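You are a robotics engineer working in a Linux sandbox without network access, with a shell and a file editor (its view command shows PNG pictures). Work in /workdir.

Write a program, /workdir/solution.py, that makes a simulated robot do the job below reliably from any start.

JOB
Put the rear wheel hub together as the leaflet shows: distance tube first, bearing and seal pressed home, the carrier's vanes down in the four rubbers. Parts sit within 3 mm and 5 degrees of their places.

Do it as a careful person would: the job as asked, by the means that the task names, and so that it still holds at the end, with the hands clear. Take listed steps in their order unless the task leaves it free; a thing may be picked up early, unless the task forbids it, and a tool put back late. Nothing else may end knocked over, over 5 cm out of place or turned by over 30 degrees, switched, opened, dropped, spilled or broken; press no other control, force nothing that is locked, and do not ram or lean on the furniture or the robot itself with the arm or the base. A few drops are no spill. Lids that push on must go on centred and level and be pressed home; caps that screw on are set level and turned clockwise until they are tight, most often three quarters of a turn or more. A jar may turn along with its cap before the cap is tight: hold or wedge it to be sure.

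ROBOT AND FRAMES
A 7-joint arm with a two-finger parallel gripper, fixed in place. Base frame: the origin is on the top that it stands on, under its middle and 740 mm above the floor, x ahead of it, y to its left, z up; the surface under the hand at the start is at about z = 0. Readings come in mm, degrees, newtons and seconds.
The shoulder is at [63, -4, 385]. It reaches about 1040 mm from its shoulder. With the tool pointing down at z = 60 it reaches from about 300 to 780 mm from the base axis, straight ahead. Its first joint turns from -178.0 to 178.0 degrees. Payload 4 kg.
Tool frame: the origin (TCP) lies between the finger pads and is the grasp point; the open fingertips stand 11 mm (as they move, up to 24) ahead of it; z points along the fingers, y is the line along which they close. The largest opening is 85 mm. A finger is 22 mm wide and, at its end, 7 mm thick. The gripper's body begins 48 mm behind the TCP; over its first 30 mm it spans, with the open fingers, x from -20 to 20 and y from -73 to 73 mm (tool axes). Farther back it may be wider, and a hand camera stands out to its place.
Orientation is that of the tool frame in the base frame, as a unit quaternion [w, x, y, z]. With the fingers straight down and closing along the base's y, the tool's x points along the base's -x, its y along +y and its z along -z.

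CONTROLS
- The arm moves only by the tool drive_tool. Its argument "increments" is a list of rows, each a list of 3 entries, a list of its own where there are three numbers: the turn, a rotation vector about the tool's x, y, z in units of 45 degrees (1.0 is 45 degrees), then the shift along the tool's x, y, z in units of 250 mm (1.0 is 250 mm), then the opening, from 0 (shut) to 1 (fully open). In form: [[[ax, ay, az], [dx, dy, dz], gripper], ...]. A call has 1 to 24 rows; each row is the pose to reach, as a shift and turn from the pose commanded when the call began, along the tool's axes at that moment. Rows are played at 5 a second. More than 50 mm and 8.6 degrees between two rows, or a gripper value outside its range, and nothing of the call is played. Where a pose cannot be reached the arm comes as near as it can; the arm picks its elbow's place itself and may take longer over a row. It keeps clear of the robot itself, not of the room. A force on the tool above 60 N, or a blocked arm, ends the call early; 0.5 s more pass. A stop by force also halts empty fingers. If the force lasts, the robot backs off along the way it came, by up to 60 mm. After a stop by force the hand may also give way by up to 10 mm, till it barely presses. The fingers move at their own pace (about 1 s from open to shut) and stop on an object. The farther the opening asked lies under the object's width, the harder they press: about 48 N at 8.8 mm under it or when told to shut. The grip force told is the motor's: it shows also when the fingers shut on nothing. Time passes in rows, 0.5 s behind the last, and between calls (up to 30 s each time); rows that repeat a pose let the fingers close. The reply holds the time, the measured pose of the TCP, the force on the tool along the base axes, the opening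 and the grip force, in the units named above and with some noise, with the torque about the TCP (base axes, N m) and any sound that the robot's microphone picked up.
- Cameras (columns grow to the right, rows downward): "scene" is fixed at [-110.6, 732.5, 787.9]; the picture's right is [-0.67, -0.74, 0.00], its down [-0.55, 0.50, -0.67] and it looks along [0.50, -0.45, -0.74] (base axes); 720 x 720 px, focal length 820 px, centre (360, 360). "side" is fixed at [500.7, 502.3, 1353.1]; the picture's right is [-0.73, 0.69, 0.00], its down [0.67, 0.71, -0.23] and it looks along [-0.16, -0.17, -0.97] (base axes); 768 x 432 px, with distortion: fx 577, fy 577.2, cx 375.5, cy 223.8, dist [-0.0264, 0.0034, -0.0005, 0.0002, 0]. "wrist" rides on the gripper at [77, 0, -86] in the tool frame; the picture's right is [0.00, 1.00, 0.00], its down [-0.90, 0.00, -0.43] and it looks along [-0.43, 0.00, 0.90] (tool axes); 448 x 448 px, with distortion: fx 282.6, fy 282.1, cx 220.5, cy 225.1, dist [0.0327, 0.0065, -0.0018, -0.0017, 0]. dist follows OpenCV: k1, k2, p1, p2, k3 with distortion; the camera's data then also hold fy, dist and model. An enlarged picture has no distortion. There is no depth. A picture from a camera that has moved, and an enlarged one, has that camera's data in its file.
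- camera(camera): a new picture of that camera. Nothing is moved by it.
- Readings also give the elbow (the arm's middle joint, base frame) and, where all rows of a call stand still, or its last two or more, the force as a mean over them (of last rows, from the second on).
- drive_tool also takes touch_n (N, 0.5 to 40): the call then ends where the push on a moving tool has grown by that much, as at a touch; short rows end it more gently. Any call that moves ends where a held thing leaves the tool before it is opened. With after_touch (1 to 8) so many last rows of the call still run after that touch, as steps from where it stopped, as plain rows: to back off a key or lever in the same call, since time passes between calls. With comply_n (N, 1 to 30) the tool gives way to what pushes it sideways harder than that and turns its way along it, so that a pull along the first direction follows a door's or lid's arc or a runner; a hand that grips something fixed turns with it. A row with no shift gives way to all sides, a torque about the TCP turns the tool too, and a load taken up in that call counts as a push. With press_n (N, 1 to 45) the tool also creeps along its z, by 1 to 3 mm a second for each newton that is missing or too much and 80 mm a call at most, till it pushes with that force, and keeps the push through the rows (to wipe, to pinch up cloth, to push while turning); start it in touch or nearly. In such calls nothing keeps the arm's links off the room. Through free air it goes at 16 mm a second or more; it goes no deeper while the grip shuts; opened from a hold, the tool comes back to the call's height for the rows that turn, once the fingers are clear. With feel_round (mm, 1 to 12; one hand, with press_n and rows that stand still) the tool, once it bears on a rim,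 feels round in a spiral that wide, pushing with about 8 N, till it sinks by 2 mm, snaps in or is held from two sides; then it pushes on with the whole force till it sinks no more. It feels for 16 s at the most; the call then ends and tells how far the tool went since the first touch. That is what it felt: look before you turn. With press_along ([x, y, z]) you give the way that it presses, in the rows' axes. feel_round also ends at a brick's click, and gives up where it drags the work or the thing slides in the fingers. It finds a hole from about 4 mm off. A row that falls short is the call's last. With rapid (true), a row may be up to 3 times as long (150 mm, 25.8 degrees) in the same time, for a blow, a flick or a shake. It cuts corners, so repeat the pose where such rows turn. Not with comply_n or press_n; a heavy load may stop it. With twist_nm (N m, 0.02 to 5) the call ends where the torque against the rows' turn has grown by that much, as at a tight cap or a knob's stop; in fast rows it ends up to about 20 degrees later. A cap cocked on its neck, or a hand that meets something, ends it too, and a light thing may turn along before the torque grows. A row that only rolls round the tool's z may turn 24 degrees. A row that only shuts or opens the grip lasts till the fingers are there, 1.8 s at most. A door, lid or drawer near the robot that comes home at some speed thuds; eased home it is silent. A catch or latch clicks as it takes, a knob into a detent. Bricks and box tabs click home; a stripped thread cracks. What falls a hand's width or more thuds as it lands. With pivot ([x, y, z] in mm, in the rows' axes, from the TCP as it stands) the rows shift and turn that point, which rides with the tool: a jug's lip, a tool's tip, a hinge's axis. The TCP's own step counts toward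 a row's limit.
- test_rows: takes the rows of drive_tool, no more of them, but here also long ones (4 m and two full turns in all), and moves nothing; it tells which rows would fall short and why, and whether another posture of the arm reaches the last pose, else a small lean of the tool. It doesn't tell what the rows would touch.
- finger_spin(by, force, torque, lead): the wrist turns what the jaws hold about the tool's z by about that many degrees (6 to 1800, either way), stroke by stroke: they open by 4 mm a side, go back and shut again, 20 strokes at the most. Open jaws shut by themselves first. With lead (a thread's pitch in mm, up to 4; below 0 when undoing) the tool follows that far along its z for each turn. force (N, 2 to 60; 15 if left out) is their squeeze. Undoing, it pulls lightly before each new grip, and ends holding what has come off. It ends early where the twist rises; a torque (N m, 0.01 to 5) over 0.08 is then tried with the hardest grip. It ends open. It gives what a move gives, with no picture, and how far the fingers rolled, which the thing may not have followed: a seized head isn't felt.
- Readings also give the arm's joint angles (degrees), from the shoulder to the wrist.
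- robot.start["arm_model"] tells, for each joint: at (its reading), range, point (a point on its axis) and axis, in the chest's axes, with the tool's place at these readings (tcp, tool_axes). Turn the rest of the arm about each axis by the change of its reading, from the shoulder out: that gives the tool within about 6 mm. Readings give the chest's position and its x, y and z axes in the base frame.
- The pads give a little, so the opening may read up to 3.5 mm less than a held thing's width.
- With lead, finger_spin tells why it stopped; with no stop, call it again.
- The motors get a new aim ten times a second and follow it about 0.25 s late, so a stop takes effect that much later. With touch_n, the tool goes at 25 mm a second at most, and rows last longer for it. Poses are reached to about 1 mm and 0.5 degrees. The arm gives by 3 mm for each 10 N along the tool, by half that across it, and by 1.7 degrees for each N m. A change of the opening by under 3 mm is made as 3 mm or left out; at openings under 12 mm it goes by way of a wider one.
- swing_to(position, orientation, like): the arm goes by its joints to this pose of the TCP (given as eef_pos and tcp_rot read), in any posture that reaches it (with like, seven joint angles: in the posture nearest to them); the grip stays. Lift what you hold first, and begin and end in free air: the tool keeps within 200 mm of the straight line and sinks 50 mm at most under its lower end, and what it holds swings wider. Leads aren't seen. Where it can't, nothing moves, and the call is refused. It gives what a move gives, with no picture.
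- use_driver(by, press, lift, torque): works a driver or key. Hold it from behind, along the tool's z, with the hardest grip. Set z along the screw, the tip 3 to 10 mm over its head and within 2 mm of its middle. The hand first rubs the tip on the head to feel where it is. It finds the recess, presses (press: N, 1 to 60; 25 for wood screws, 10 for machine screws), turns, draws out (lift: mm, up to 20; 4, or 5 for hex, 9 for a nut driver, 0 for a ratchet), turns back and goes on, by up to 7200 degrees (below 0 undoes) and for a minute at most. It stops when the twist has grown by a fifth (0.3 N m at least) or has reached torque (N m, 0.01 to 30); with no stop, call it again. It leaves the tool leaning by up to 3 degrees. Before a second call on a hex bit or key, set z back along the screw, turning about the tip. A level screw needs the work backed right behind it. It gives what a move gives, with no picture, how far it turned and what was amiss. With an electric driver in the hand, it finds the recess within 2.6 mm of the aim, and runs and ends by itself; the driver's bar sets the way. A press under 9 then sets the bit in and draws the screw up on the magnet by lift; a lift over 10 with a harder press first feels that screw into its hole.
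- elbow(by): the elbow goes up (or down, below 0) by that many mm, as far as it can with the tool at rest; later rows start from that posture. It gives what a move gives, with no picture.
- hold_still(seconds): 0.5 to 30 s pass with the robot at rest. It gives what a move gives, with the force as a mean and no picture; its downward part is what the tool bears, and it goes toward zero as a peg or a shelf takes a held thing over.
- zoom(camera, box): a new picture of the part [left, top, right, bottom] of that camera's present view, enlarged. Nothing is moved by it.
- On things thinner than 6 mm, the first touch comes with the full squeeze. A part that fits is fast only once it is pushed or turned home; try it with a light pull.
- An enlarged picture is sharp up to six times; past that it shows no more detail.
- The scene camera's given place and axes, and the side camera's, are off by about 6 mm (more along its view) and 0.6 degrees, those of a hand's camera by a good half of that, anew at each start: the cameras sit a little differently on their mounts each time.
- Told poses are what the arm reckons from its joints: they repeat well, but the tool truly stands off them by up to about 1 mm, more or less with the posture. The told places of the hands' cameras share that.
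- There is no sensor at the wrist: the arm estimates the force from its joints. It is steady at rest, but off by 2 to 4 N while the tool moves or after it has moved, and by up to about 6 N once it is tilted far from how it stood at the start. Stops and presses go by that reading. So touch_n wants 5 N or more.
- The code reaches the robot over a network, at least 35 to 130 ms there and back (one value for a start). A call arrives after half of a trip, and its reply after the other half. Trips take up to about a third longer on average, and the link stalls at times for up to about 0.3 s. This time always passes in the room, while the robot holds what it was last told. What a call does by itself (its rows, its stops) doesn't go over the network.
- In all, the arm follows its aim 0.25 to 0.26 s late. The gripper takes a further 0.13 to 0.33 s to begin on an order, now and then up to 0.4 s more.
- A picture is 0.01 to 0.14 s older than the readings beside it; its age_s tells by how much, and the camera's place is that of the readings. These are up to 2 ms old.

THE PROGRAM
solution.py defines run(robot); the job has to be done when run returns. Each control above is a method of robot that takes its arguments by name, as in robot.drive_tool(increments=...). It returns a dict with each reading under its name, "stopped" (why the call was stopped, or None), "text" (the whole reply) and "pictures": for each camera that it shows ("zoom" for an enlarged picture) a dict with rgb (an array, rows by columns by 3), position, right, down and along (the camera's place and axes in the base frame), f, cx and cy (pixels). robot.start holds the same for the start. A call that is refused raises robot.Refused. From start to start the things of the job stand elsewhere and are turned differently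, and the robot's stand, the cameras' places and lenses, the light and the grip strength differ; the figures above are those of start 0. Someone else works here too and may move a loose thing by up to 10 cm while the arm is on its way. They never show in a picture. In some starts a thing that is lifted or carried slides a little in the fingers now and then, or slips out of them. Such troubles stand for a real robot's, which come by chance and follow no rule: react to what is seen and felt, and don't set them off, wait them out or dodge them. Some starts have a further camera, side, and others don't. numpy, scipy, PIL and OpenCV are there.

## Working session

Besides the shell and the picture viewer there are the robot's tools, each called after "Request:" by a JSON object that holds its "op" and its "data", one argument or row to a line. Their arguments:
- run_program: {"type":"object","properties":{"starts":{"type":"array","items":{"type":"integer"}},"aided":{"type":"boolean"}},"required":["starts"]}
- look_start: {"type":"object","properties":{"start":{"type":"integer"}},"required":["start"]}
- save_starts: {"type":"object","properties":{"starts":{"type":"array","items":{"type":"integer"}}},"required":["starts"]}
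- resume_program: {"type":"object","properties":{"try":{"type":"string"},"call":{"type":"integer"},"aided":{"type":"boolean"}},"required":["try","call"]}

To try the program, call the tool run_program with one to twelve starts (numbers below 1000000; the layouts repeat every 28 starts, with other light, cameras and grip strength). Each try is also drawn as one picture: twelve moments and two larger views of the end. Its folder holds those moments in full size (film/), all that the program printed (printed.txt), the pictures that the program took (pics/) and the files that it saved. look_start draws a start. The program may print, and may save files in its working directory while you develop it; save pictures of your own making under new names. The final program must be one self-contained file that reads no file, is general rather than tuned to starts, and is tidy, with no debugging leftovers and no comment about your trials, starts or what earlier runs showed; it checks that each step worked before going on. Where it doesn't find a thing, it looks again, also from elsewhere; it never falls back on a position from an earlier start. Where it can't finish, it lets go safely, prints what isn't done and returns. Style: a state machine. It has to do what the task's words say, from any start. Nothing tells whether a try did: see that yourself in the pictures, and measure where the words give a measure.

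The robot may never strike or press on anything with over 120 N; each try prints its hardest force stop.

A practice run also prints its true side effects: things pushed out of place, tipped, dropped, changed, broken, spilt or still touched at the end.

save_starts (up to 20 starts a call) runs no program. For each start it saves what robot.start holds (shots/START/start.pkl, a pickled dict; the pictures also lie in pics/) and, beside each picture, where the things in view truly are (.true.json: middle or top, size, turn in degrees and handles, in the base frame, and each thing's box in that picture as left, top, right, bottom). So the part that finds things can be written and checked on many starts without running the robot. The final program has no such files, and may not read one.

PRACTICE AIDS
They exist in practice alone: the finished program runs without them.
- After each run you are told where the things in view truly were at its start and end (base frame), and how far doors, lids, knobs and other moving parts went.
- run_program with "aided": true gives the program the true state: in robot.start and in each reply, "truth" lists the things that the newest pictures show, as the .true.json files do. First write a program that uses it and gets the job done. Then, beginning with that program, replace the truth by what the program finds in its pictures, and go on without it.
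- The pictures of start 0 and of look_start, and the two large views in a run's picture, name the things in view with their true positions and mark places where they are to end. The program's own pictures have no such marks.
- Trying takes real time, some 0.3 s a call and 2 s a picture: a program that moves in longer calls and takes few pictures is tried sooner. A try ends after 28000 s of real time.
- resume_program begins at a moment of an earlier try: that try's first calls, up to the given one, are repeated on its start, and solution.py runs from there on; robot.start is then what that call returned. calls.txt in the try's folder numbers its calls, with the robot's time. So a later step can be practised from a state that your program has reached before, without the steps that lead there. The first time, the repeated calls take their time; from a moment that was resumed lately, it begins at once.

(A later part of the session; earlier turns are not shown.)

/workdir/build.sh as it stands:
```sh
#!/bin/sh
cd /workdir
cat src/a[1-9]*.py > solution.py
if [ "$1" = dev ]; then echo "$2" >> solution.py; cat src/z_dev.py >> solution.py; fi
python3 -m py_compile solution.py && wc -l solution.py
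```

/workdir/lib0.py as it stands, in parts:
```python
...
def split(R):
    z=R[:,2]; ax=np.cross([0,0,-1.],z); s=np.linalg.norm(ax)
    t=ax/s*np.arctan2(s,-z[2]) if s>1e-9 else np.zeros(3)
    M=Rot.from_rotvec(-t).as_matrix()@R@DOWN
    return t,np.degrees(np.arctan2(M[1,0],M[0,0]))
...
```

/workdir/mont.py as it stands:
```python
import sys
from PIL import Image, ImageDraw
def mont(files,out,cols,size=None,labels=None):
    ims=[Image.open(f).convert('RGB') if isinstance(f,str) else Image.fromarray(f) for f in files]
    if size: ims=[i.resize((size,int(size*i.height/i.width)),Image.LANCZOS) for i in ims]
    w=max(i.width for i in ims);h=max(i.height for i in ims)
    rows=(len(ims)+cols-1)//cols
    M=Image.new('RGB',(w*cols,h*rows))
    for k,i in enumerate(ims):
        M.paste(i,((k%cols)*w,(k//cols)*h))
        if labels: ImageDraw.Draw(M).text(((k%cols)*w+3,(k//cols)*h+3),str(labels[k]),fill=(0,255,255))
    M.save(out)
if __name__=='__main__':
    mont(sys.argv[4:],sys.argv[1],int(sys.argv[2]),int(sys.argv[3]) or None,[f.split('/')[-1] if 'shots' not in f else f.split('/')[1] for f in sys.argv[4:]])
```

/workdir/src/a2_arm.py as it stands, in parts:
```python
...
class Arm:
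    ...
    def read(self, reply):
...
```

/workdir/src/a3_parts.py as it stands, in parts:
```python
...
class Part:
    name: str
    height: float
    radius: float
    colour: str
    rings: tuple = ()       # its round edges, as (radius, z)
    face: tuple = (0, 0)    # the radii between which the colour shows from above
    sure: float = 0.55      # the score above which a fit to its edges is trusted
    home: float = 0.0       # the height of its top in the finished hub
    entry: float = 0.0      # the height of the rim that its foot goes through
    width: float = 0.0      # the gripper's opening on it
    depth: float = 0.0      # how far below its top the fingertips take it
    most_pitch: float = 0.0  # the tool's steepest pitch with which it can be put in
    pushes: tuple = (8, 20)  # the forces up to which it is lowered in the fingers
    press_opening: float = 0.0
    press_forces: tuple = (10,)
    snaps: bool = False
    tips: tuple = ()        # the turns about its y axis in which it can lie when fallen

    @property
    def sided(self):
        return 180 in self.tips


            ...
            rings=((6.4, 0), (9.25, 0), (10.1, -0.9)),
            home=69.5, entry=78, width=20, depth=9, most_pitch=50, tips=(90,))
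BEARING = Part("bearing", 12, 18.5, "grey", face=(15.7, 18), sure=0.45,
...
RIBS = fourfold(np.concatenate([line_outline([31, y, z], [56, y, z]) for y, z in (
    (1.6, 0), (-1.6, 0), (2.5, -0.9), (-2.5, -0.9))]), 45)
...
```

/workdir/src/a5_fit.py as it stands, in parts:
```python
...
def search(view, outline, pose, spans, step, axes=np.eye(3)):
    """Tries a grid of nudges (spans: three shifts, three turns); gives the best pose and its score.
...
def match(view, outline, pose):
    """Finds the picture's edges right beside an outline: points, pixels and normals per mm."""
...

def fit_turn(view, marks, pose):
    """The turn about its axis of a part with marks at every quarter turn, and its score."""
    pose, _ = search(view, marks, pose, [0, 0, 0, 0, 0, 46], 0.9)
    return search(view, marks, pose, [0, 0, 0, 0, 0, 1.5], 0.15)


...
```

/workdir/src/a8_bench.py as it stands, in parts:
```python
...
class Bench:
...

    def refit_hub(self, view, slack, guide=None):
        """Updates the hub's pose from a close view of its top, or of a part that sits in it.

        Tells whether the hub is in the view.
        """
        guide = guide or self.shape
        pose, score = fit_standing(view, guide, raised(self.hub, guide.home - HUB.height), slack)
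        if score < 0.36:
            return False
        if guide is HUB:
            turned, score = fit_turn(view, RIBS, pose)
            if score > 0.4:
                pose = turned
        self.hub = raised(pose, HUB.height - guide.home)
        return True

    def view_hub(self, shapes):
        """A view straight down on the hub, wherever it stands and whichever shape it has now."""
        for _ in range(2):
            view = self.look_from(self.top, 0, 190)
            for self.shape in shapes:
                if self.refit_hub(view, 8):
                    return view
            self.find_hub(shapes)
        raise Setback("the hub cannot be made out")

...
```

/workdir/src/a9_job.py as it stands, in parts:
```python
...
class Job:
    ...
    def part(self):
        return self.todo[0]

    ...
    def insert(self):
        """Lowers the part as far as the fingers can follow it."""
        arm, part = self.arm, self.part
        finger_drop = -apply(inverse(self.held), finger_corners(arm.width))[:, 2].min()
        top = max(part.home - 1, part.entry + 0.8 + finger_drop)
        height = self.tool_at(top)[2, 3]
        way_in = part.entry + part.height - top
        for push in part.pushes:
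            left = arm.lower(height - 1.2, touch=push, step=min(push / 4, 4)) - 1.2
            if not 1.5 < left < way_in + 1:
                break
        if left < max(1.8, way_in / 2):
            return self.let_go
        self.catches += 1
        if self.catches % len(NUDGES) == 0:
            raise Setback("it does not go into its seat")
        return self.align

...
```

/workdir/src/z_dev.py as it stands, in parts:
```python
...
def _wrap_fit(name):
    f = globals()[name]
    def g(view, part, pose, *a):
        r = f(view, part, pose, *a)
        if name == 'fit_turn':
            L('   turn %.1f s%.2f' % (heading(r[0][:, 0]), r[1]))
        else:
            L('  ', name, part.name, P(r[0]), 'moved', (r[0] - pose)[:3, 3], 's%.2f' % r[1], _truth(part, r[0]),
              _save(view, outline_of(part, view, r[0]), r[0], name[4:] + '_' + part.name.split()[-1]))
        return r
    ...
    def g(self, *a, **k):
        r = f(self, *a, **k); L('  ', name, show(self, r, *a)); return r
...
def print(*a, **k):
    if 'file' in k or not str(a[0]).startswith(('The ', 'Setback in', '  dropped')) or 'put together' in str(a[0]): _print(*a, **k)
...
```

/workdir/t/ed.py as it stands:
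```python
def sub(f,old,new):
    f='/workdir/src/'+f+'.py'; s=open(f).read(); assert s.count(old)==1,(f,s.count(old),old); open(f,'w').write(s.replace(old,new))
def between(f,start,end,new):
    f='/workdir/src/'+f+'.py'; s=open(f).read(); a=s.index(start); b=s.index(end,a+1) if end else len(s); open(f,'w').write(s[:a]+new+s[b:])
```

```bash
cd /workdir && sed -n 30,47p runs/048_start71/log.txt | cut -c1-200; sed -n 50,60p runs/048_start71/calls.txt; grep -n "in the hand" -B12 -A6 runs/048_start70/log.txt | cut -c1-200 | head -60; grep -l "passed its limit" runs/*/log.txt | tr '\n' ' '
```

```text
  44.4 PLAN_GRASP distance tube call 33
  47.2    travel [577.9 146.4 300.1] y15.9 l15.3 q [13 27 -3 95  2 43 -2]
  47.2    grasp yaw 15 pitch 0 tipping 0 w 20 aside 0 direct 1 t0.1 gaps 16 40 solid 83
  47.2 APPROACH distance tube call 35
  51.1    travel [624.6 160.1  97.3] y14.9 l0.1 q [15 57 -2 75  2 49 -2]
  51.1    fit_standing distance tube [624.3 159.4  55. ] y0.0 l0.0 moved [-0.9 -0.6  0. ] s0.79 err [ 0.3  0.4 -0.5] yaw 7.0 tilt 0 f009
  53.2    settle res [0.2 0.2 0.1] [ 0.  -0.1  0.1]
  54.5    lower left -0.6 push 1.1 at [623.7 159.2  84.8] off [-0.6 -0.2] 
  54.5    fit_standing distance tube [624.3 159.3  55. ] y0.0 l0.0 moved [ 0.  -0.1  0. ] s0.78 err [ 0.3  0.3 -0.5] yaw 7.0 tilt 0 f010
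  56.8    settle res [-0.2 -0.1  0. ] [ 0.  -0.1  0.1]
  58.5    lower left 0.2 push 0.0 at [624.2 159.5  69.6] off [-0.1  0.2] 
  58.5 TAKE distance tube call 45
  60.3    grip (0.0,) w 19.9 f 39 
  61.5 CARRY distance tube call 47
  63.8    fit_held distance tube [624.2 159.6 190. ] y-0.1 l0.1 moved [-0.6  0.1 -0. ] s0.68 err [-0.8  1.6 -0.5] yaw 7.0 tilt 0 f011
  63.8 ALIGN distance tube call 49
  67.3    travel [422.1 116.8 167.6] y21.0 l0.2 q [ 14  31  -4 118   4  32   0]
  68.2    settle res [ 0.2 -0.2  0.2] [-0.1 -0.   0.1]
50 66.1 s drive_tool
51 67.3 s drive_tool
52 68.2 s drive_tool
53 68.3 s zoom
54 69.7 s drive_tool
55 75.0 s drive_tool
56 76.6 s drive_tool
57 77.5 s drive_tool
58 79.5 s drive_tool
59 80.7 s drive_tool
60 81.6 s drive_tool
300- 457.7    settle res [ 0.  -0.3 -1.2] [ 0.2 -0.   0.1]
301- 457.7    fit_held sprocket carrier [ 402.4 -164.9  149.2] y-50.5 l0.2 moved [ 0.  -0.1 -0. ] s0.49 err [ 0.4  0.  -0.8] yaw 130.0 tilt 0 f057
302- 460.0    settle res [ 0.1 -0.3 -1.2] [ 0.2 -0.1  0.2]
303- 460.0 INSERT sprocket carrier call 326
304- 461.9    lower left 20.9 push -4.4 at [ 401.7 -167.3  146.5] off [-0.9 -0.6] stopped in row 6: the force on
305- 463.7    lower left 16.0 push -6.3 at [ 402.9 -167.   141.6] off [ 0.3 -0.3] stopped in row 6: the force on
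306- 463.7 ALIGN sprocket carrier call 328
307- 467.8    travel [ 393.5 -116.5  167.6] y-80.2 l15.7 q [-20  34  14 114 -27  46 -26]
308- 467.8    fit_standing hub [ 402.4 -165.2   78. ] y-50.3 l0.0 moved [-0.1 -0.2  0. ] s0.63 err [0.4 0.8 0. ] yaw 172.0 tilt 0 f058
309- 467.8    turn -7.7 s0.90
310- 473.2    settle res [ 0.6 -0.1 -0. ] [-0.1 -0.2 -0.2]
311- 473.2    fit_held sprocket carrier [ 400.2 -164.6  148.5] y-8.7 l0.4 moved [-1.1  0.2  0.3] s0.29 err [-1.   0.3 -2.5] yaw 170.0 tilt 0 f059
312: 473.2 !! SETBACK it cannot be made out in the hand
313- 473.2 RECOVER sprocket carrier call 337
314- 475.3    grip (0.0,) w 47.6 f 42 
315- 475.3 CARRY sprocket carrier call 338
316- 476.7    fit_held sprocket carrier [ 400.2 -164.5  197.7] y-8.7 l0.4 moved [-1.1  0.2  0.3] s0.29 err [-1.   0.4 -2.3] yaw 170.0 tilt 0 f060
317: 476.7 !! SETBACK it cannot be made out in the hand
318- 476.7 RECOVER sprocket carrier call 340
319- 479.2    grip (0.0,) w 47.6 f 42 
320- 479.2 PUT_BACK sprocket carrier call 341
321- 482.5    travel [ 223.7 -172.2  142.3] y-26.3 l16.2 q [-33  33  10 130  -1  33  18]
322- 482.5 SET_DOWN sprocket carrier call 343
323- 487.7    lower left 34.7 push -5.4 at [ 223.2 -171.7   59.5] off [-179.9   -5.8] stopped in row 23: the force o
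runs/022_start7/log.txt runs/024_start29/log.txt runs/048_start71/log.txt 
```

```bash
cd /workdir && grep -n "turn \|^ *[0-9.]* [A-Z_]* " runs/048_start70/log.txt | sed -n 60,130p | cut -c1-90 | grep -A3 -B3 "turn" | tail -50; cat > t/turns.py <<'EOF'
import glob,re,sys,numpy as np
bad=[];good=[]
for pre in sys.argv[1:]:
  for f in sorted(glob.glob('/workdir/runs/%s*/log.txt'%pre)):
    L=open(f).read().split('\n'); st=''
    for a,b in zip(L,L[1:]):
        m=re.match(r'\s*[\d.]+ ([A-Z_]+) (.*) call',a)
        if m: st=m.group(1)+' '+m.group(2)
        m=re.search(r'fit_standing hub \[.* yaw (\S+) tilt.* (f\d+)',a); n=re.search(r'turn (\S+) s(\S+)',b)
        if m and n:
            e=(float(n.group(1))-float(m.group(1))+45)%90-45
            (bad if abs(e)>2 else good).append((float(n.group(2)),round(e,1),st,f.split('/')[-2],m.group(2)))
print(len(good),len(bad))
for b in sorted(bad,reverse=True)[:25]: print(b)
print(np.percentile([g[0] for g in good],[0,0.5,1,2,5,10,50]))
EOF
python3 t/turns.py 04 03
```

```text
60:  95.7 INSPECT_HUB distance tube call 68
61: 100.5    travel [ 373.2 -169.8  301. ] y9.2 l9.7 q [-32   9   3 119 -10  46  51]
62: 100.5    fit_standing hub [ 402.3 -165.6   78. ] y-8.1 l0.0 moved [-0.  -0.2  0. ] s0.
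63: 100.5    turn -8.3 s0.77
64: 100.5    fit_standing distance tube [ 402.2 -164.7   69.5] y-8.3 l0.0 moved [-0.1  0.9
65: 100.5    shows_in_hub distance tube True tint 1.00
66: 100.5 TICK_OFF distance tube call 71
--
88: 137.7    settle res [ 0.3 -0.1 -0.9] [0.3 0.1 0.2]
89: 137.7    fit_held bearing [ 401.9 -165.6   98.9] y-23.3 l0.3 moved [-0. -0.  0.] s0.70
90: 137.7    fit_standing hub [ 402.  -165.4   78. ] y-8.3 l0.0 moved [-0.3  0.2  0. ] s0.
91: 137.7    turn -8.3 s0.57
92: 139.2    settle res [-0.   0.1 -0.9] [ 0.3 -0.1  0. ]
93: 139.2 INSERT bearing call 99
94: 141.4    lower left 1.0 push 3.4 at [ 402.8 -165.6  101.5] off [0.4 0.2] 
--
103: 156.7 INSPECT_HUB bearing call 109
104: 161.3    travel [ 389.  -139.1  302.1] y-60.5 l10.1 q [ -2   9  17 119   6  45 -45]
105: 161.3    fit_standing hub [ 402.1 -165.6   78. ] y-8.3 l0.0 moved [ 0.1 -0.2  0. ] s0
106: 161.3    turn -8.1 s0.75
107: 161.3    fit_standing bearing [ 402.1 -165.4   82. ] y-8.1 l0.0 moved [-0.   0.2  0. 
108: 161.3    shows_in_hub bearing True tint 1.00
109: 161.3 TICK_OFF bearing call 112
1121 3
(0.45, -42.3, 'ALIGN sprocket carrier', '048_start70', 'f056')
(0.37, -41.5, 'ALIGN sprocket carrier', '048_start42', 'f067')
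(0.29, 41.0, 'ALIGN sprocket carrier', '048_start70', 'f067')
[0.42  0.496 0.5   0.52  0.56  0.59  0.79 ]
```

```bash
cd /workdir && grep -n -B3 -A3 "f056" runs/048_start70/log.txt | cut -c1-180; python3 mont.py /tmp/m.png 3 440 runs/048_start70/f056*.jpg runs/048_start70/f058*.jpg runs/048_start70/f059*.jpg
```

```text
295- 450.9    fit_held sprocket carrier [ 223.2 -172.6  198.9] y3.9 l0.1 moved [ 0.4  0.4 -0.1] s0.49 err [ 0.1  0.4 -0.1] yaw -176.0 tilt 0 f055
296- 450.9 ALIGN sprocket carrier call 320
297- 455.2    travel [ 364.8 -136.3  168.9] y-37.8 l15.9 q [-20  35   9 111 -10  50  -2]
298: 455.2    fit_standing hub [ 402.4 -165.1   78. ] y-7.9 l0.0 moved [-0.   0.6  0. ] s0.65 err [0.4 0.9 0. ] yaw 172.0 tilt 0 f056
299- 455.2    turn -50.3 s0.45
300- 457.7    settle res [ 0.  -0.3 -1.2] [ 0.2 -0.   0.1]
301- 457.7    fit_held sprocket carrier [ 402.4 -164.9  149.2] y-50.5 l0.2 moved [ 0.  -0.1 -0. ] s0.49 err [ 0.4  0.  -0.8] yaw 130.0 tilt 0 f057
```

View /tmp/m.png

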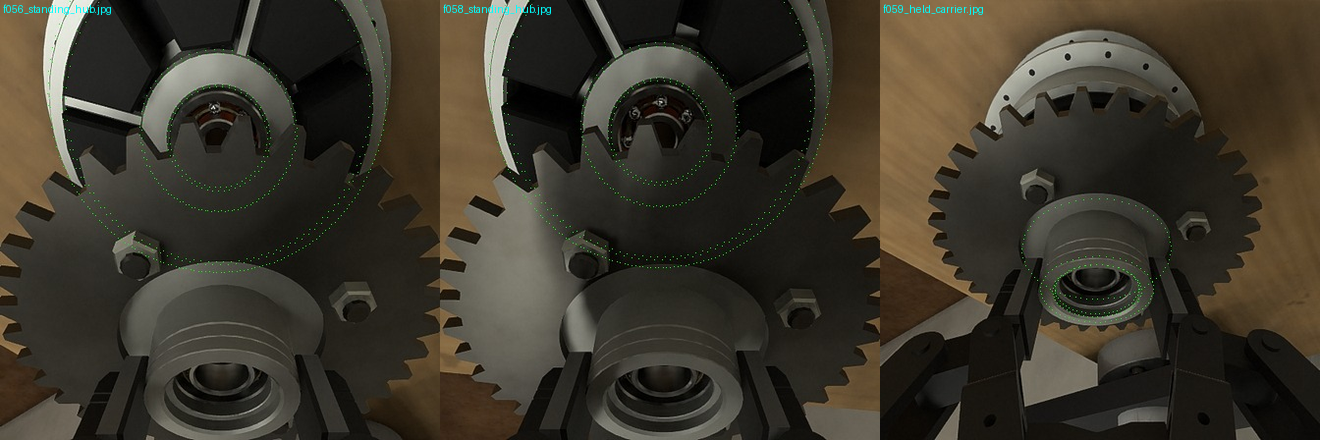

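```bash
cd /workdir && cat > /tmp/e.py <<'EOF'
exec(open('/workdir/t/ed.py').read())
sub('a5_fit', '''def fit_turn(view, marks, pose):
    """The turn about its axis of a part with marks at every quarter turn, and its score."""
    pose, _ = search(view, marks, pose, [0, 0, 0, 0, 0, 46], 0.9)
''', '''def fit_turn(view, marks, pose, span=46):
    """The turn about its axis of a part with marks at every quarter turn, and its score."""
    pose, _ = search(view, marks, pose, [0, 0, 0, 0, 0, span], 0.9)
''')
sub('a8_bench', '''    def refit_hub(self, view, slack, guide=None):
''', '''    def refit_hub(self, view, slack, guide=None, turn_slack=6):
''')
sub('a8_bench', '''fit_turn(view, RIBS, pose)''', '''fit_turn(view, RIBS, pose, turn_slack)''')
sub('a8_bench', '''self.refit_hub(view, 8):''', '''self.refit_hub(view, 8, turn_slack=46):''')
sub('a3_parts', '''    width: float = 0.0      # the gripper's''', '''    clearance: float = 0.8  # between that rim and the fingertips, when it is let go
    width: float = 0.0      # the gripper's''')
sub('a3_parts', '''home=69.5, entry=78, width=20, depth=9''', '''home=69.5, entry=78, clearance=2.8, width=20, depth=9''')
sub('a9_job', '''part.entry + 0.8 + finger_drop''', '''part.entry + part.clearance + finger_drop''')
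sub('z_dev', '''    def g(view, part, pose, *a):
        r = f(view, part, pose, *a)''', '''    def g(view, part, pose, *a):
        r = f(view, part, pose, *a) ''')
EOF
python3 /tmp/e.py && ./build.sh dev && awk 'length>100{print FILENAME": "FNR}' src/a*.py; python3 - <<'EOF'
import glob,re,numpy as np
v=[]
for f in sorted(glob.glob('/workdir/runs/04*/log.txt')):
    L=open(f).read().split('\n'); st=''
    for a,b in zip(L,L[1:]):
        m=re.match(r'\s*[\d.]+ ([A-Z_]+) (.*) call',a)
        if m: st=m.group(1)
        n=re.search(r'turn (\S+) s(\S+)',b)
        if n and 'fit_standing hub' in a and st=='INSPECT_HUB': v.append((float(n.group(2)),f.split('/')[-2]))
print(len(v),sorted(v)[:8])
EOF
```

```text
2062 solution.py
384 [(0.65, '042_start149'), (0.66, '042_start149'), (0.66, '042_start149'), (0.66, '042_start149'), (0.67, '047_start42'), (0.67, '048_start42'), (0.67, '048_start42'), (0.68, '047_start42')]
```

Request:
{"op": "run_program", "data": {
  "starts": [80,81,82,83,196,197,198,199,200,201,202,99],
  "aided": true
}}

```text
start 80: the program ran to its end; ended at 668 s after 468 calls; force stops 0; side effects: none; picture: runs/049_start80/film.png
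truly, at the start (base frame, mm): rear wheel hub middle [427.0, 117.0, 39.0], turned -9.0 degrees; long distance tube middle [779.0, 303.0, 28.0], turned -46.0 degrees; sprocket carrier middle [636.0, 450.0, 27.0], turned -62.0 degrees; gold axle collar middle [333.0, -27.0, 13.0], turned 14.0 degrees; black damper rubber middle [384.0, -79.0, 14.0], turned 85.0 degrees; black damper rubber middle [503.0, -17.0, 14.0], turned 128.0 degrees; black damper rubber middle [667.0, 129.0, 14.0], turned -81.0 degrees; black damper rubber middle [263.0, 14.0, 14.0], turned -98.0 degrees; wheel bearing middle [585.0, 23.0, 6.0], turned -113.0 degrees; brown dust seal middle [621.0, 244.0, 5.0], turned 124.0 degrees; leaflet middle [266.0, 295.0, 133.0], turned 50.0 degrees
truly, at the end (base frame, mm): rear wheel hub middle [427.0, 117.0, 39.0], turned -9.0 degrees; long distance tube middle [426.0, 118.0, 42.0], turned -60.0 degrees; sprocket carrier middle [428.0, 117.0, 93.0], turned -98.0 degrees; gold axle collar middle [428.0, 117.0, 123.0], turned 37.0 degrees; black damper rubber middle [467.0, 111.0, 72.0], turned -10.0 degrees; black damper rubber middle [387.0, 123.0, 72.0], turned 172.0 degrees; black damper rubber middle [421.0, 77.0, 72.0], turned -98.0 degrees; black damper rubber middle [433.0, 157.0, 72.0], turned 81.0 degrees; wheel bearing middle [427.0, 117.0, 76.0], turned -91.0 degrees; brown dust seal middle [428.0, 117.0, 120.0], turned 111.0 degrees; leaflet middle [266.0, 295.0, 133.0], turned 50.0 degrees
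The hub is put together.
clock 668 calls 468 pics 100 real 840

start 81: the program ran to its end; ended at 871 s after 587 calls; force stops 0; side effects: none; picture: runs/049_start81/film.png
truly, at the start (base frame, mm): rear wheel hub middle [372.0, -187.0, 39.0], turned -132.0 degrees; long distance tube middle [813.0, -374.0, 28.0], turned 151.0 degrees; sprocket carrier middle [760.0, -212.0, 27.0], turned 0.0 degrees; gold axle collar middle [511.0, -129.0, 13.0], turned -54.0 degrees; black damper rubber middle [569.0, -276.0, 14.0], turned -31.0 degrees; black damper rubber middle [424.0, -368.0, 14.0], turned 137.0 degrees; black damper rubber middle [168.0, -215.0, 14.0], turned -8.0 degrees; black damper rubber middle [324.0, -374.0, 14.0], turned 137.0 degrees; wheel bearing middle [629.0, -162.0, 6.0], turned -167.0 degrees; brown dust seal middle [559.0, -354.0, 5.0], turned 155.0 degrees
truly, at the end (base frame, mm): rear wheel hub middle [372.0, -187.0, 39.0], turned -132.0 degrees; long distance tube middle [372.0, -187.0, 42.0], turned -65.0 degrees; sprocket carrier middle [373.0, -187.0, 93.0], turned -43.0 degrees; gold axle collar middle [372.0, -187.0, 123.0], turned -65.0 degrees; black damper rubber middle [345.0, -217.0, 72.0], turned -133.0 degrees; black damper rubber middle [399.0, -157.0, 72.0], turned 47.0 degrees; black damper rubber middle [342.0, -160.0, 72.0], turned 137.0 degrees; black damper rubber middle [402.0, -214.0, 72.0], turned -43.0 degrees; wheel bearing middle [372.0, -187.0, 76.0], turned -133.0 degrees; brown dust seal middle [373.0, -187.0, 120.0], turned 153.0 degrees; leaflet middle [371.0, 59.0, 133.0], turned -5.0 degrees
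The hub is put together.
clock 871 calls 587 pics 159 real 1004

start 82: the program ran to its end; ended at 691 s after 497 calls; force stops 0; side effects: none; picture: runs/049_start82/film.png
truly, at the start (base frame, mm): rear wheel hub middle [266.0, 458.0, 39.0], turned 81.0 degrees; long distance tube middle [244.0, 592.0, 28.0], turned -131.0 degrees; sprocket carrier middle [266.0, 697.0, 27.0], turned 2.0 degrees; gold axle collar middle [266.0, 334.0, 13.0], turned -77.0 degrees; black damper rubber middle [351.0, 251.0, 14.0], turned 75.0 degrees; black damper rubber middle [145.0, 276.0, 14.0], turned -152.0 degrees; black damper rubber middle [383.0, 97.0, 14.0], turned 2.0 degrees; black damper rubber middle [256.0, 221.0, 14.0], turned 63.0 degrees; wheel bearing middle [390.0, 365.0, 6.0], turned 95.0 degrees; brown dust seal middle [411.0, 543.0, 5.0], turned -81.0 degrees; leaflet middle [-51.0, 562.0, 133.0], turned 91.0 degrees
truly, at the end (base frame, mm): rear wheel hub middle [266.0, 458.0, 39.0], turned 81.0 degrees; long distance tube middle [266.0, 458.0, 42.0], turned -106.0 degrees; sprocket carrier middle [266.0, 459.0, 93.0], turned -10.0 degrees; gold axle collar middle [266.0, 459.0, 123.0], turned -71.0 degrees; black damper rubber middle [273.0, 498.0, 72.0], turned 80.0 degrees; black damper rubber middle [227.0, 465.0, 72.0], turned 170.0 degrees; black damper rubber middle [260.0, 419.0, 72.0], turned -99.0 degrees; black damper rubber middle [306.0, 452.0, 72.0], turned -9.0 degrees; wheel bearing middle [266.0, 458.0, 76.0], turned 114.0 degrees; brown dust seal middle [266.0, 459.0, 120.0], turned -82.0 degrees; leaflet middle [-51.0, 562.0, 133.0], turned 91.0 degrees
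The hub is put together.
clock 691 calls 497 pics 117 real 840

start 83: the program ran to its end; ended at 703 s after 489 calls; force stops 0; side effects: none; picture: runs/049_start83/film.png
truly, at the start (base frame, mm): rear wheel hub middle [482.0, 148.0, 39.0], turned 44.0 degrees; long distance tube middle [627.0, 154.0, 28.0], turned 72.0 degrees; sprocket carrier middle [570.0, 355.0, 27.0], turned -40.0 degrees; gold axle collar middle [401.0, 266.0, 13.0], turned -38.0 degrees; black damper rubber middle [324.0, 184.0, 14.0], turned -9.0 degrees; black damper rubber middle [592.0, 76.0, 14.0], turned 93.0 degrees; black damper rubber middle [412.0, -136.0, 14.0], turned 105.0 degrees; black damper rubber middle [289.0, -192.0, 14.0], turned 150.0 degrees; wheel bearing middle [674.0, 476.0, 6.0], turned -90.0 degrees; brown dust seal middle [807.0, 324.0, 5.0], turned 102.0 degrees; leaflet middle [314.0, 415.0, 133.0], turned 39.0 degrees
truly, at the end (base frame, mm): rear wheel hub middle [482.0, 148.0, 39.0], turned 44.0 degrees; long distance tube middle [483.0, 149.0, 42.0], turned 69.0 degrees; sprocket carrier middle [483.0, 148.0, 93.0], turned -46.0 degrees; gold axle collar middle [483.0, 148.0, 123.0], turned -24.0 degrees; black damper rubber middle [511.0, 120.0, 72.0], turned -45.0 degrees; black damper rubber middle [455.0, 177.0, 72.0], turned 134.0 degrees; black damper rubber middle [512.0, 177.0, 72.0], turned 44.0 degrees; black damper rubber middle [454.0, 120.0, 72.0], turned -135.0 degrees; wheel bearing middle [482.0, 148.0, 76.0], turned -115.0 degrees; brown dust seal middle [483.0, 148.0, 120.0], turned 87.0 degrees; leaflet middle [314.0, 415.0, 133.0], turned 39.0 degrees
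The hub is put together.
clock 703 calls 489 pics 107 real 802

start 196: the program ran to its end; ended at 875 s after 583 calls; force stops 0; side effects: hub damper3 on the floor; picture: runs/049_start196/film.png
truly, at the start (base frame, mm): rear wheel hub middle [299.0, 231.0, 39.0], turned -96.0 degrees; long distance tube middle [144.0, 176.0, 28.0], turned 48.0 degrees; sprocket carrier middle [112.0, 306.0, 27.0], turned 6.0 degrees; gold axle collar middle [577.0, 142.0, 13.0], turned -50.0 degrees; black damper rubber middle [367.0, 379.0, 14.0], turned -15.0 degrees; black damper rubber middle [294.0, 82.0, 14.0], turned 77.0 degrees; black damper rubber middle [492.0, 261.0, 14.0], turned -90.0 degrees; black damper rubber middle [549.0, 347.0, 14.0], turned 28.0 degrees; wheel bearing middle [432.0, 354.0, 6.0], turned 5.0 degrees; brown dust seal middle [259.0, 386.0, 5.0], turned -133.0 degrees; white guide shoe middle [830.0, 246.0, 9.0], turned -90.0 degrees; black flange nut middle [840.0, 155.0, 7.0], turned 180.0 degrees; leaflet middle [360.0, -87.0, 133.0], turned -180.0 degrees; white guide shoe middle [880.0, 246.0, 9.0], turned -90.0 degrees
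truly, at the end (base frame, mm): rear wheel hub middle [299.0, 231.0, 39.0], turned -96.0 degrees; long distance tube middle [298.0, 232.0, 42.0], turned 102.0 degrees; sprocket carrier middle [112.0, 306.0, 27.0], turned 6.0 degrees; gold axle collar middle [577.0, 142.0, 13.0], turned -50.0 degrees; black damper rubber middle [295.0, 191.0, 72.0], turned -96.0 degrees; black damper rubber middle [259.0, 236.0, 72.0], turned 173.0 degrees; black damper rubber middle [339.0, 227.0, 72.0], turned -6.0 degrees; black damper rubber middle [262.0, 69.0, -725.0], turned -94.0 degrees; wheel bearing middle [299.0, 231.0, 76.0], turned 30.0 degrees; brown dust seal middle [259.0, 386.0, 5.0], turned -133.0 degrees; leaflet middle [360.0, -87.0, 133.0], turned -180.0 degrees
Not done: rubber, sprocket carrier, dust seal, collar.
clock 875 calls 583 pics 279 real 1011

start 197: the program ran to its end; ended at 666 s after 484 calls; force stops 0; side effects: none; picture: runs/049_start197/film.png
truly, at the start (base frame, mm): rear wheel hub middle [422.0, -293.0, 39.0], turned -27.0 degrees; long distance tube middle [435.0, -433.0, 28.0], turned 104.0 degrees; sprocket carrier middle [785.0, -185.0, 27.0], turned -19.0 degrees; gold axle collar middle [608.0, -374.0, 13.0], turned -145.0 degrees; black damper rubber middle [410.0, -149.0, 14.0], turned 108.0 degrees; black damper rubber middle [134.0, -192.0, 14.0], turned -30.0 degrees; black damper rubber middle [254.0, -200.0, 14.0], turned -63.0 degrees; black damper rubber middle [209.0, -322.0, 14.0], turned 136.0 degrees; wheel bearing middle [572.0, -243.0, 6.0], turned 91.0 degrees; brown dust seal middle [705.0, -329.0, 5.0], turned -29.0 degrees; leaflet middle [407.0, 54.0, 133.0], turned 1.0 degrees
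truly, at the end (base frame, mm): rear wheel hub middle [422.0, -293.0, 39.0], turned -27.0 degrees; long distance tube middle [422.0, -293.0, 42.0], turned 101.0 degrees; sprocket carrier middle [423.0, -294.0, 93.0], turned -27.0 degrees; gold axle collar middle [423.0, -295.0, 123.0], turned -157.0 degrees; black damper rubber middle [441.0, -258.0, 72.0], turned 62.0 degrees; black damper rubber middle [458.0, -312.0, 72.0], turned -29.0 degrees; black damper rubber middle [404.0, -330.0, 72.0], turned -117.0 degrees; black damper rubber middle [386.0, -275.0, 72.0], turned 154.0 degrees; wheel bearing middle [422.0, -293.0, 76.0], turned 78.0 degrees; brown dust seal middle [423.0, -294.0, 120.0], turned -85.0 degrees; leaflet middle [407.0, 54.0, 133.0], turned 1.0 degrees
The hub is put together.
clock 666 calls 484 pics 118 real 811

start 198: the program ran to its end; ended at 314 s after 219 calls; force stops 0; side effects: none; picture: runs/049_start198/film.png
truly, at the start (base frame, mm): rear wheel hub middle [443.0, 166.0, 39.0], turned 165.0 degrees; long distance tube middle [728.0, 206.0, 28.0], turned 126.0 degrees; sprocket carrier middle [627.0, 332.0, 27.0], turned -170.0 degrees; gold axle collar middle [529.0, -44.0, 13.0], turned 54.0 degrees; black damper rubber middle [383.0, -52.0, 14.0], turned -2.0 degrees; black damper rubber middle [296.0, -172.0, 14.0], turned -144.0 degrees; black damper rubber middle [467.0, -86.0, 14.0], turned -42.0 degrees; black damper rubber middle [291.0, 61.0, 14.0], turned 135.0 degrees; wheel bearing middle [618.0, 84.0, 6.0], turned 108.0 degrees; brown dust seal middle [802.0, 257.0, 5.0], turned 47.0 degrees
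truly, at the end (base frame, mm): rear wheel hub middle [443.0, 166.0, 39.0], turned 165.0 degrees; long distance tube middle [443.0, 166.0, 42.0], turned 133.0 degrees; sprocket carrier middle [627.0, 332.0, 27.0], turned -170.0 degrees; gold axle collar middle [529.0, -44.0, 13.0], turned 54.0 degrees; black damper rubber middle [383.0, -52.0, 14.0], turned -2.0 degrees; black damper rubber middle [296.0, -172.0, 14.0], turned -144.0 degrees; black damper rubber middle [467.0, -86.0, 14.0], turned -42.0 degrees; black damper rubber middle [291.0, 61.0, 14.0], turned 135.0 degrees; wheel bearing middle [509.0, 106.0, 12.0], turned 51.0 degrees; brown dust seal middle [802.0, 257.0, 5.0], turned 47.0 degrees; leaflet middle [242.0, 348.0, 133.0], turned 53.0 degrees
Not done: bearing, rubber, rubber, rubber, rubber, sprocket carrier, dust seal, collar.
clock 314 calls 219 pics 82 real 316

start 199: the program ran to its end; ended at 787 s after 563 calls; force stops 0; side effects: none; picture: runs/049_start199/film.png
truly, at the start (base frame, mm): rear wheel hub middle [482.0, 200.0, 39.0], turned -172.0 degrees; long distance tube middle [335.0, 317.0, 28.0], turned 41.0 degrees; sprocket carrier middle [191.0, 208.0, 27.0], turned -9.0 degrees; gold axle collar middle [45.0, 328.0, 13.0], turned 167.0 degrees; black damper rubber middle [645.0, 155.0, 14.0], turned 104.0 degrees; black damper rubber middle [394.0, 370.0, 14.0], turned 162.0 degrees; black damper rubber middle [335.0, 172.0, 14.0], turned 24.0 degrees; black damper rubber middle [484.0, 376.0, 14.0], turned 16.0 degrees; wheel bearing middle [298.0, 395.0, 6.0], turned -95.0 degrees; brown dust seal middle [44.0, 239.0, 5.0], turned -171.0 degrees
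truly, at the end (base frame, mm): rear wheel hub middle [483.0, 200.0, 39.0], turned -172.0 degrees; long distance tube middle [483.0, 200.0, 42.0], turned 16.0 degrees; sprocket carrier middle [484.0, 202.0, 93.0], turned 8.0 degrees; gold axle collar middle [484.0, 202.0, 123.0], turned 98.0 degrees; black damper rubber middle [444.0, 195.0, 72.0], turned -172.0 degrees; black damper rubber middle [478.0, 241.0, 72.0], turned 98.0 degrees; black damper rubber middle [489.0, 161.0, 72.0], turned -81.0 degrees; black damper rubber middle [524.0, 206.0, 72.0], turned 9.0 degrees; wheel bearing middle [483.0, 200.0, 76.0], turned -135.0 degrees; brown dust seal middle [484.0, 202.0, 120.0], turned 136.0 degrees; leaflet middle [392.0, -73.0, 133.0], turned -175.0 degrees
The hub is put together.
clock 786 calls 563 pics 130 real 928

start 200: the program ran to its end; ended at 700 s after 473 calls; force stops 0; side effects: none; picture: runs/049_start200/film.png
truly, at the start (base frame, mm): rear wheel hub middle [426.0, -270.0, 39.0], turned -172.0 degrees; long distance tube middle [725.0, -388.0, 28.0], turned -180.0 degrees; sprocket carrier middle [665.0, -177.0, 27.0], turned -37.0 degrees; gold axle collar middle [80.0, -192.0, 13.0], turned -5.0 degrees; black damper rubber middle [252.0, -243.0, 14.0], turned -72.0 degrees; black damper rubber middle [369.0, -417.0, 14.0], turned -85.0 degrees; black damper rubber middle [100.0, -258.0, 14.0], turned 71.0 degrees; black damper rubber middle [347.0, -117.0, 14.0], turned 164.0 degrees; wheel bearing middle [508.0, -415.0, 6.0], turned 61.0 degrees; brown dust seal middle [575.0, -389.0, 5.0], turned -11.0 degrees; leaflet middle [457.0, 76.0, 133.0], turned -10.0 degrees
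truly, at the end (base frame, mm): rear wheel hub middle [426.0, -270.0, 39.0], turned -172.0 degrees; long distance tube middle [427.0, -270.0, 42.0], turned 180.0 degrees; sprocket carrier middle [426.0, -270.0, 93.0], turned -82.0 degrees; gold axle collar middle [427.0, -270.0, 123.0], turned 48.0 degrees; black damper rubber middle [387.0, -276.0, 72.0], turned -172.0 degrees; black damper rubber middle [432.0, -310.0, 72.0], turned -82.0 degrees; black damper rubber middle [467.0, -264.0, 72.0], turned 8.0 degrees; black damper rubber middle [421.0, -230.0, 72.0], turned 98.0 degrees; wheel bearing middle [426.0, -270.0, 76.0], turned 68.0 degrees; brown dust seal middle [426.0, -270.0, 120.0], turned -8.0 degrees; leaflet middle [457.0, 76.0, 133.0], turned -10.0 degrees
The hub is put together.
clock 700 calls 473 pics 105 real 795

start 201: the program ran to its end; ended at 636 s after 456 calls; force stops 0; side effects: none; picture: runs/049_start201/film.png
truly, at the start (base frame, mm): rear wheel hub middle [416.0, -252.0, 39.0], turned 10.0 degrees; long distance tube middle [507.0, -418.0, 28.0], turned -135.0 degrees; sprocket carrier middle [628.0, -259.0, 27.0], turned 70.0 degrees; gold axle collar middle [335.0, -386.0, 13.0], turned -41.0 degrees; black damper rubber middle [240.0, -214.0, 14.0], turned 67.0 degrees; black damper rubber middle [179.0, -391.0, 14.0], turned 86.0 degrees; black damper rubber middle [505.0, -106.0, 14.0], turned 98.0 degrees; black damper rubber middle [372.0, -92.0, 14.0], turned 165.0 degrees; wheel bearing middle [577.0, -398.0, 6.0], turned 40.0 degrees; brown dust seal middle [795.0, -399.0, 5.0], turned -123.0 degrees; leaflet middle [422.0, 85.0, 133.0], turned -4.0 degrees
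truly, at the end (base frame, mm): rear wheel hub middle [416.0, -252.0, 39.0], turned 10.0 degrees; long distance tube middle [416.0, -252.0, 42.0], turned -125.0 degrees; sprocket carrier middle [417.0, -252.0, 93.0], turned 99.0 degrees; gold axle collar middle [417.0, -252.0, 123.0], turned -17.0 degrees; black damper rubber middle [456.0, -245.0, 72.0], turned 10.0 degrees; black damper rubber middle [377.0, -259.0, 72.0], turned -170.0 degrees; black damper rubber middle [410.0, -212.0, 72.0], turned 99.0 degrees; black damper rubber middle [423.0, -292.0, 72.0], turned -80.0 degrees; wheel bearing middle [416.0, -252.0, 76.0], turned 34.0 degrees; brown dust seal middle [417.0, -252.0, 120.0], turned -127.0 degrees; leaflet middle [422.0, 85.0, 133.0], turned -4.0 degrees
The hub is put together.
clock 636 calls 456 pics 99 real 763

start 202: the program ran to its end; ended at 739 s after 490 calls; force stops 0; side effects: none; picture: runs/049_start202/film.png
truly, at the start (base frame, mm): rear wheel hub middle [452.0, 167.0, 39.0], turned 35.0 degrees; long distance tube middle [643.0, 165.0, 28.0], turned -109.0 degrees; sprocket carrier middle [612.0, 392.0, 27.0], turned -42.0 degrees; gold axle collar middle [295.0, -172.0, 13.0], turned 97.0 degrees; black damper rubber middle [310.0, 48.0, 14.0], turned -157.0 degrees; black damper rubber middle [427.0, -104.0, 14.0], turned -172.0 degrees; black damper rubber middle [468.0, -38.0, 14.0], turned 43.0 degrees; black damper rubber middle [343.0, -124.0, 14.0], turned 43.0 degrees; wheel bearing middle [630.0, 236.0, 6.0], turned -16.0 degrees; brown dust seal middle [601.0, 128.0, 5.0], turned 135.0 degrees
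truly, at the end (base frame, mm): rear wheel hub middle [452.0, 167.0, 39.0], turned 35.0 degrees; long distance tube middle [453.0, 167.0, 42.0], turned -101.0 degrees; sprocket carrier middle [453.0, 167.0, 93.0], turned -56.0 degrees; gold axle collar middle [453.0, 167.0, 123.0], turned 147.0 degrees; black damper rubber middle [430.0, 200.0, 72.0], turned 124.0 degrees; black damper rubber middle [420.0, 144.0, 72.0], turned -145.0 degrees; black damper rubber middle [476.0, 134.0, 72.0], turned -55.0 degrees; black damper rubber middle [486.0, 190.0, 72.0], turned 34.0 degrees; wheel bearing middle [452.0, 167.0, 76.0], turned -11.0 degrees; brown dust seal middle [453.0, 167.0, 120.0], turned 140.0 degrees; leaflet middle [235.0, 303.0, 133.0], turned 57.0 degrees
The hub is put together.
clock 738 calls 490 pics 107 real 838

start 99: the program ran to its end; ended at 659 s after 474 calls; force stops 0; side effects: none; picture: runs/049_start99/film.png
truly, at the start (base frame, mm): rear wheel hub middle [422.0, 116.0, 39.0], turned 171.0 degrees; long distance tube middle [624.0, 159.0, 28.0], turned 7.0 degrees; sprocket carrier middle [601.0, 323.0, 27.0], turned 135.0 degrees; gold axle collar middle [540.0, 41.0, 13.0], turned 155.0 degrees; black damper rubber middle [421.0, -163.0, 14.0], turned 138.0 degrees; black damper rubber middle [308.0, -20.0, 14.0], turned -13.0 degrees; black damper rubber middle [499.0, -34.0, 14.0], turned 109.0 degrees; black damper rubber middle [318.0, -131.0, 14.0], turned 154.0 degrees; wheel bearing middle [601.0, 100.0, 6.0], turned -48.0 degrees; brown dust seal middle [740.0, 231.0, 5.0], turned -103.0 degrees; leaflet middle [302.0, 360.0, 133.0], turned 43.0 degrees
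truly, at the end (base frame, mm): rear wheel hub middle [422.0, 116.0, 39.0], turned 171.0 degrees; long distance tube middle [422.0, 116.0, 42.0], turned 6.0 degrees; sprocket carrier middle [423.0, 116.0, 93.0], turned 80.0 degrees; gold axle collar middle [423.0, 116.0, 123.0], turned 176.0 degrees; black damper rubber middle [416.0, 76.0, 72.0], turned -99.0 degrees; black damper rubber middle [382.0, 123.0, 72.0], turned 171.0 degrees; black damper rubber middle [429.0, 156.0, 72.0], turned 80.0 degrees; black damper rubber middle [462.0, 110.0, 72.0], turned -9.0 degrees; wheel bearing middle [422.0, 116.0, 76.0], turned -43.0 degrees; brown dust seal middle [423.0, 116.0, 120.0], turned -138.0 degrees; leaflet middle [302.0, 360.0, 133.0], turned 43.0 degrees
The hub is put together.
clock 659 calls 474 pics 100 real 765
```

```bash
cd /workdir && grep -n "SETBACK\|thud\|left the tool\|parking\|grasp yaw" runs/049_start196/log.txt | cut -c1-210 | head -30; echo; sed -n '/TICK_OFF/,$p' runs/049_start198/log.txt | cut -c1-230 | grep -v "travel\|settle" | head -70
```

```text
32:  56.7    grasp yaw 345 pitch 35 tipping 0 w 20 aside 0 direct 1 t0.1 gaps 41 20 solid 1
73: 119.3    grasp yaw 15 pitch 0 tipping 0 w 37 aside 0 direct 1 t0.0 gaps 17 70 solid 54
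116: 181.0    grasp yaw 360 pitch 0 tipping 0 w 25 aside 2 direct 1 t0.0 gaps 53 81 solid 70
157: 256.8    grasp yaw 346 pitch 10 tipping 0 w 25 aside -2 direct 1 t0.0 gaps 20 3 solid 22
198: 334.9    grasp yaw 298 pitch 0 tipping 0 w 25 aside -2 direct 1 t0.0 gaps 99 89 solid 142
212: 357.4    ~ drive_tool heard thud
213:stopped in row 5: the held thing left the too stop stopped in row 5: the held thing left the tool; the commanded pose is now the measured one w 0.0 [423.1, 308.8, 206.9]
214: 357.4 !! SETBACK it is not in the fingers
235: 377.3    grasp yaw 435 pitch 5 tipping 0 w 25 aside 2 direct 1 t0.0 gaps 99 64 solid 48
294: 462.2    grasp yaw 51 pitch -53 tipping 90 w 73 aside 0 direct 0 t0.0 gaps 99 99 solid 79
298: 468.3    parking [474.1 129.9  14. ] up [0. 0. 1.] of 71 strain 0.0 t0.1 gaps 23 57 solid 86
309: 502.4    ~ drive_tool heard thud
310:stopped in row 5: the held thing left the too stop stopped in row 5: the held thing left the tool; the commanded pose is now the measured one w 64.4 [580.7, 298.1, 302.0]
311: 502.4 !! SETBACK it is not in the fingers
313: 503.7    ~ drive_tool heard thud, thud, thud stop None w 64.4 [580.9, 298.2, 302.2]

 112.2 TICK_OFF distance tube call 78
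 112.2 FIND_PART bearing call 78
 115.9    note wrist [('coll', 0.87, 528, -43), ('bear', 0.65, 617, 83)]
 115.9    fit_standing bearing [617.5  84.3  12. ] y0.0 l0.0 moved [-0.   0.6  0. ] s0.58 err [-0.5  0.3  0. ] yaw 108.0 tilt 0 f017
 115.9 PLAN_GRASP bearing call 81
 118.8    grasp yaw 15 pitch 0 tipping 0 w 37 aside 0 direct 1 t0.0 gaps 99 72 solid 64
 118.8 APPROACH bearing call 83
 122.4    fit_standing bearing [617.   83.9  12. ] y0.0 l0.0 moved [-0.4 -0.4  0. ] s0.85 err [-1.  -0.1  0. ] yaw 108.0 tilt 0 f018
 130.1    lower left -0.8 push 0.3 at [616.7  84.3  39.3] off [-0.3  0.4] 
 130.1    fit_standing bearing [617.2  84.2  12. ] y0.0 l0.0 moved [0.2 0.3 0. ] s0.66 err [-0.8  0.2  0. ] yaw 108.0 tilt 0 f019
 133.9    lower left -0.2 push 1.9 at [617.   84.2  26.8] off [-0.2 -0. ] 
 133.9 TAKE bearing call 95
 135.7    grip (0.0,) w 36.9 f 36 
 136.9 CARRY bearing call 97
 139.5    fit_held bearing [617.2  84.3 190.9] y0.1 l0.1 moved [-0.  0. -0.] s0.63 err [-0.8 -0.7 -0.1] yaw 108.0 tilt 0 f020
 139.5 ALIGN bearing call 99
 141.2    ~ drive_tool heard thud
stopped in row 4: the held thing left the too stop stopped in row 4: the held thing left the tool; the commanded pose is now the measured one w 0.0 [503.8, 137.1, 205.8]
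 141.2 !! SETBACK it is not in the fingers
 141.2 RECOVER bearing call 100
 142.4    grip (0.0,) w 0.0 f 24 
 144.0    grip (6.0,) w 6.1 f 0 
 145.8 INSPECT_HUB bearing call 103
 148.0    fit_standing hub [442.6 166.1  78. ] y-14.8 l0.0 moved [0.1 0.1 0. ] s0.53 err [-0.4  0.1 -0. ] yaw 165.0 tilt 0 f021
 148.0    turn -14.8 s0.74
 148.0    fit_standing bearing [442.9 166.5  82. ] y-14.8 l0.0 moved [0.4 0.4 0. ] s0.63 err [-66.1  60.5  64. ] yaw 51.0 tilt 159 f022
 148.0    shows_in_hub bearing False tint 1.00
 148.0    stray None f023 [('bearing', array([ 66.4, -60.1,  12. ]), 159)]
 148.0 FIND_PART bearing call 105
 150.5    note wrist [('coll', 0.84, 528, -43), ('bear', 0.69, 509, 103), ('rubb', 0.66, 291, 61), ('carr', 0.65, 628, 331), ('rubb', 0.25, 380, -50), ('tube', 0.25, 401, -15)]
 150.5    note scene [('coll', 0.9, 523, -45), ('rubb', 0.79, 461, -86), ('rubb', 0.78, 377, -51), ('rubb', 0.74, 289, -168), ('bear', 0.44, 504, 103), ('rubb', 0.44, 89, -23), ('bear', 0.43, 167, -181), ('bear', 0.41, 131, -214),
 150.5    note wrist [('bear', 0.79, 509, 104), ('carr', 0.67, 628, 331)]
 150.5    note scene [('coll', 0.9, 523, -45), ('rubb', 0.66, 460, -87), ('bear', 0.45, 504, 103)]
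 150.5    note wrist [('bear', 0.78, 509, 104), ('rubb', 0.71, 292, 62)]
 150.5    note scene [('rubb', 0.54, 377, -50), ('bear', 0.45, 504, 103), ('rubb', 0.44, 89, -22), ('carr', 0.35, 394, 414), ('tube', 0.27, 140, -113)]
 150.5    note wrist [('coll', 0.85, 529, -43), ('bear', 0.78, 509, 104)]
 150.5    note scene [('carr', 0.71, 628, 328), ('seal', 0.55, 802, 250), ('bear', 0.45, 504, 103), ('carr', 0.28, 396, 414)]
 150.5    note wrist [('coll', 0.92, 529, -43), ('bear', 0.8, 509, 104), ('rubb', 0.74, 291, 61), ('rubb', 0.41, 381, -49)]
 163.6    note wrist [('coll', 0.92, 528, -43), ('rubb', 0.77, 382, -51), ('bear', 0.59, 507, 104)]
 163.6    fit_standing bearing [507.9 104.4  12. ] y0.0 l0.0 moved [0.  0.2 0. ] s0.53 err [-1.1 -1.6 -6. ] yaw 51.0 tilt 159 f024
 163.6 PLAN_GRASP bearing call 119
 166.2    grasp yaw 315 pitch 5 tipping 0 w 37 aside 0 direct 1 t0.1 gaps 99 76 solid 6
 166.2 APPROACH bearing call 121
 173.1    fit_standing bearing [509.2 106.1  12. ] y0.0 l0.0 moved [1.3 1.8 0. ] s0.38 err [ 0.2  0.1 -6. ] yaw 51.0 tilt 159 f025
 173.1 !! SETBACK it is no longer where it was
 173.1 RECOVER bearing call 126
 174.4    grip (49.7,) w 50.5 f 0 
 176.0    grip (56.5,) w 56.2 f 0 
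 179.0 INSPECT_HUB bearing call 129
 182.8    fit_standing hub [442.4 166.4  78. ] y-14.8 l0.0 moved [-0.1  0.3  0. ] s0.53 err [-0.6  0.4 -0. ] yaw 165.0 tilt 0 f026
 182.8    turn -14.8 s0.74
 182.8    fit_standing bearing [442.3 166.7  82. ] y-14.8 l0.0 moved [-0.1  0.3  0. ] s0.63 err [-66.7  60.7  64. ] yaw 51.0 tilt 159 f027
 182.8    shows_in_hub bearing False tint 1.00
 182.8    stray None f028 [('bearing', array([ 66.6, -60.4,  12. ]), 159)]
 182.8 FIND_PART bearing call 131
 185.6    note wrist [('coll', 0.92, 528, -43), ('rubb', 0.78, 382, -51), ('bear', 0.6, 508, 104)]
 185.6    fit_standing bearing [508.2 104.8  12. ] y0.0 l0.0 moved [0.1 0.4 0. ] s0.51 err [-0.8 -1.2 -6. ] yaw 51.0 tilt 159 f029
 185.6 PLAN_GRASP bearing call 134
 188.2    grasp yaw 315 pitch 5 tipping 0 w 37 aside 0 direct 1 t0.2 gaps 99 76 solid 6
 188.2 APPROACH bearing call 136
 194.8    fit_standing bearing [508.  107.6  12. ] y0.0 l0.0 moved [-0.2  2.8  0. ] s0.38 err [-1.   1.6 -6. ] yaw 51.0 tilt 159 f030
 194.8 !! SETBACK it is no longer where it was
 194.8 RECOVER bearing call 140
 196.1    grip (49.7,) w 50.5 f 0 
 197.7    grip (56.5,) w 56.2 f 0 
 200.7 INSPECT_HUB bearing call 143
 204.5    fit_standing hub [442.5 166.3  78. ] y-14.8 l0.0 moved [ 0.1 -0.1  0. ] s0.54 err [-0.5  0.3 -0. ] yaw 165.0 tilt 0 f031
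 204.5    turn -14.8 s0.74
 204.5    fit_standing bearing [442.4 166.7  82. ] y-14.8 l0.0 moved [-0.1  0.4  0. ] s0.63 err [-66.6  60.7  64. ] yaw 51.0 tilt 159 f032
 204.5    shows_in_hub bearing False tint 1.00
```

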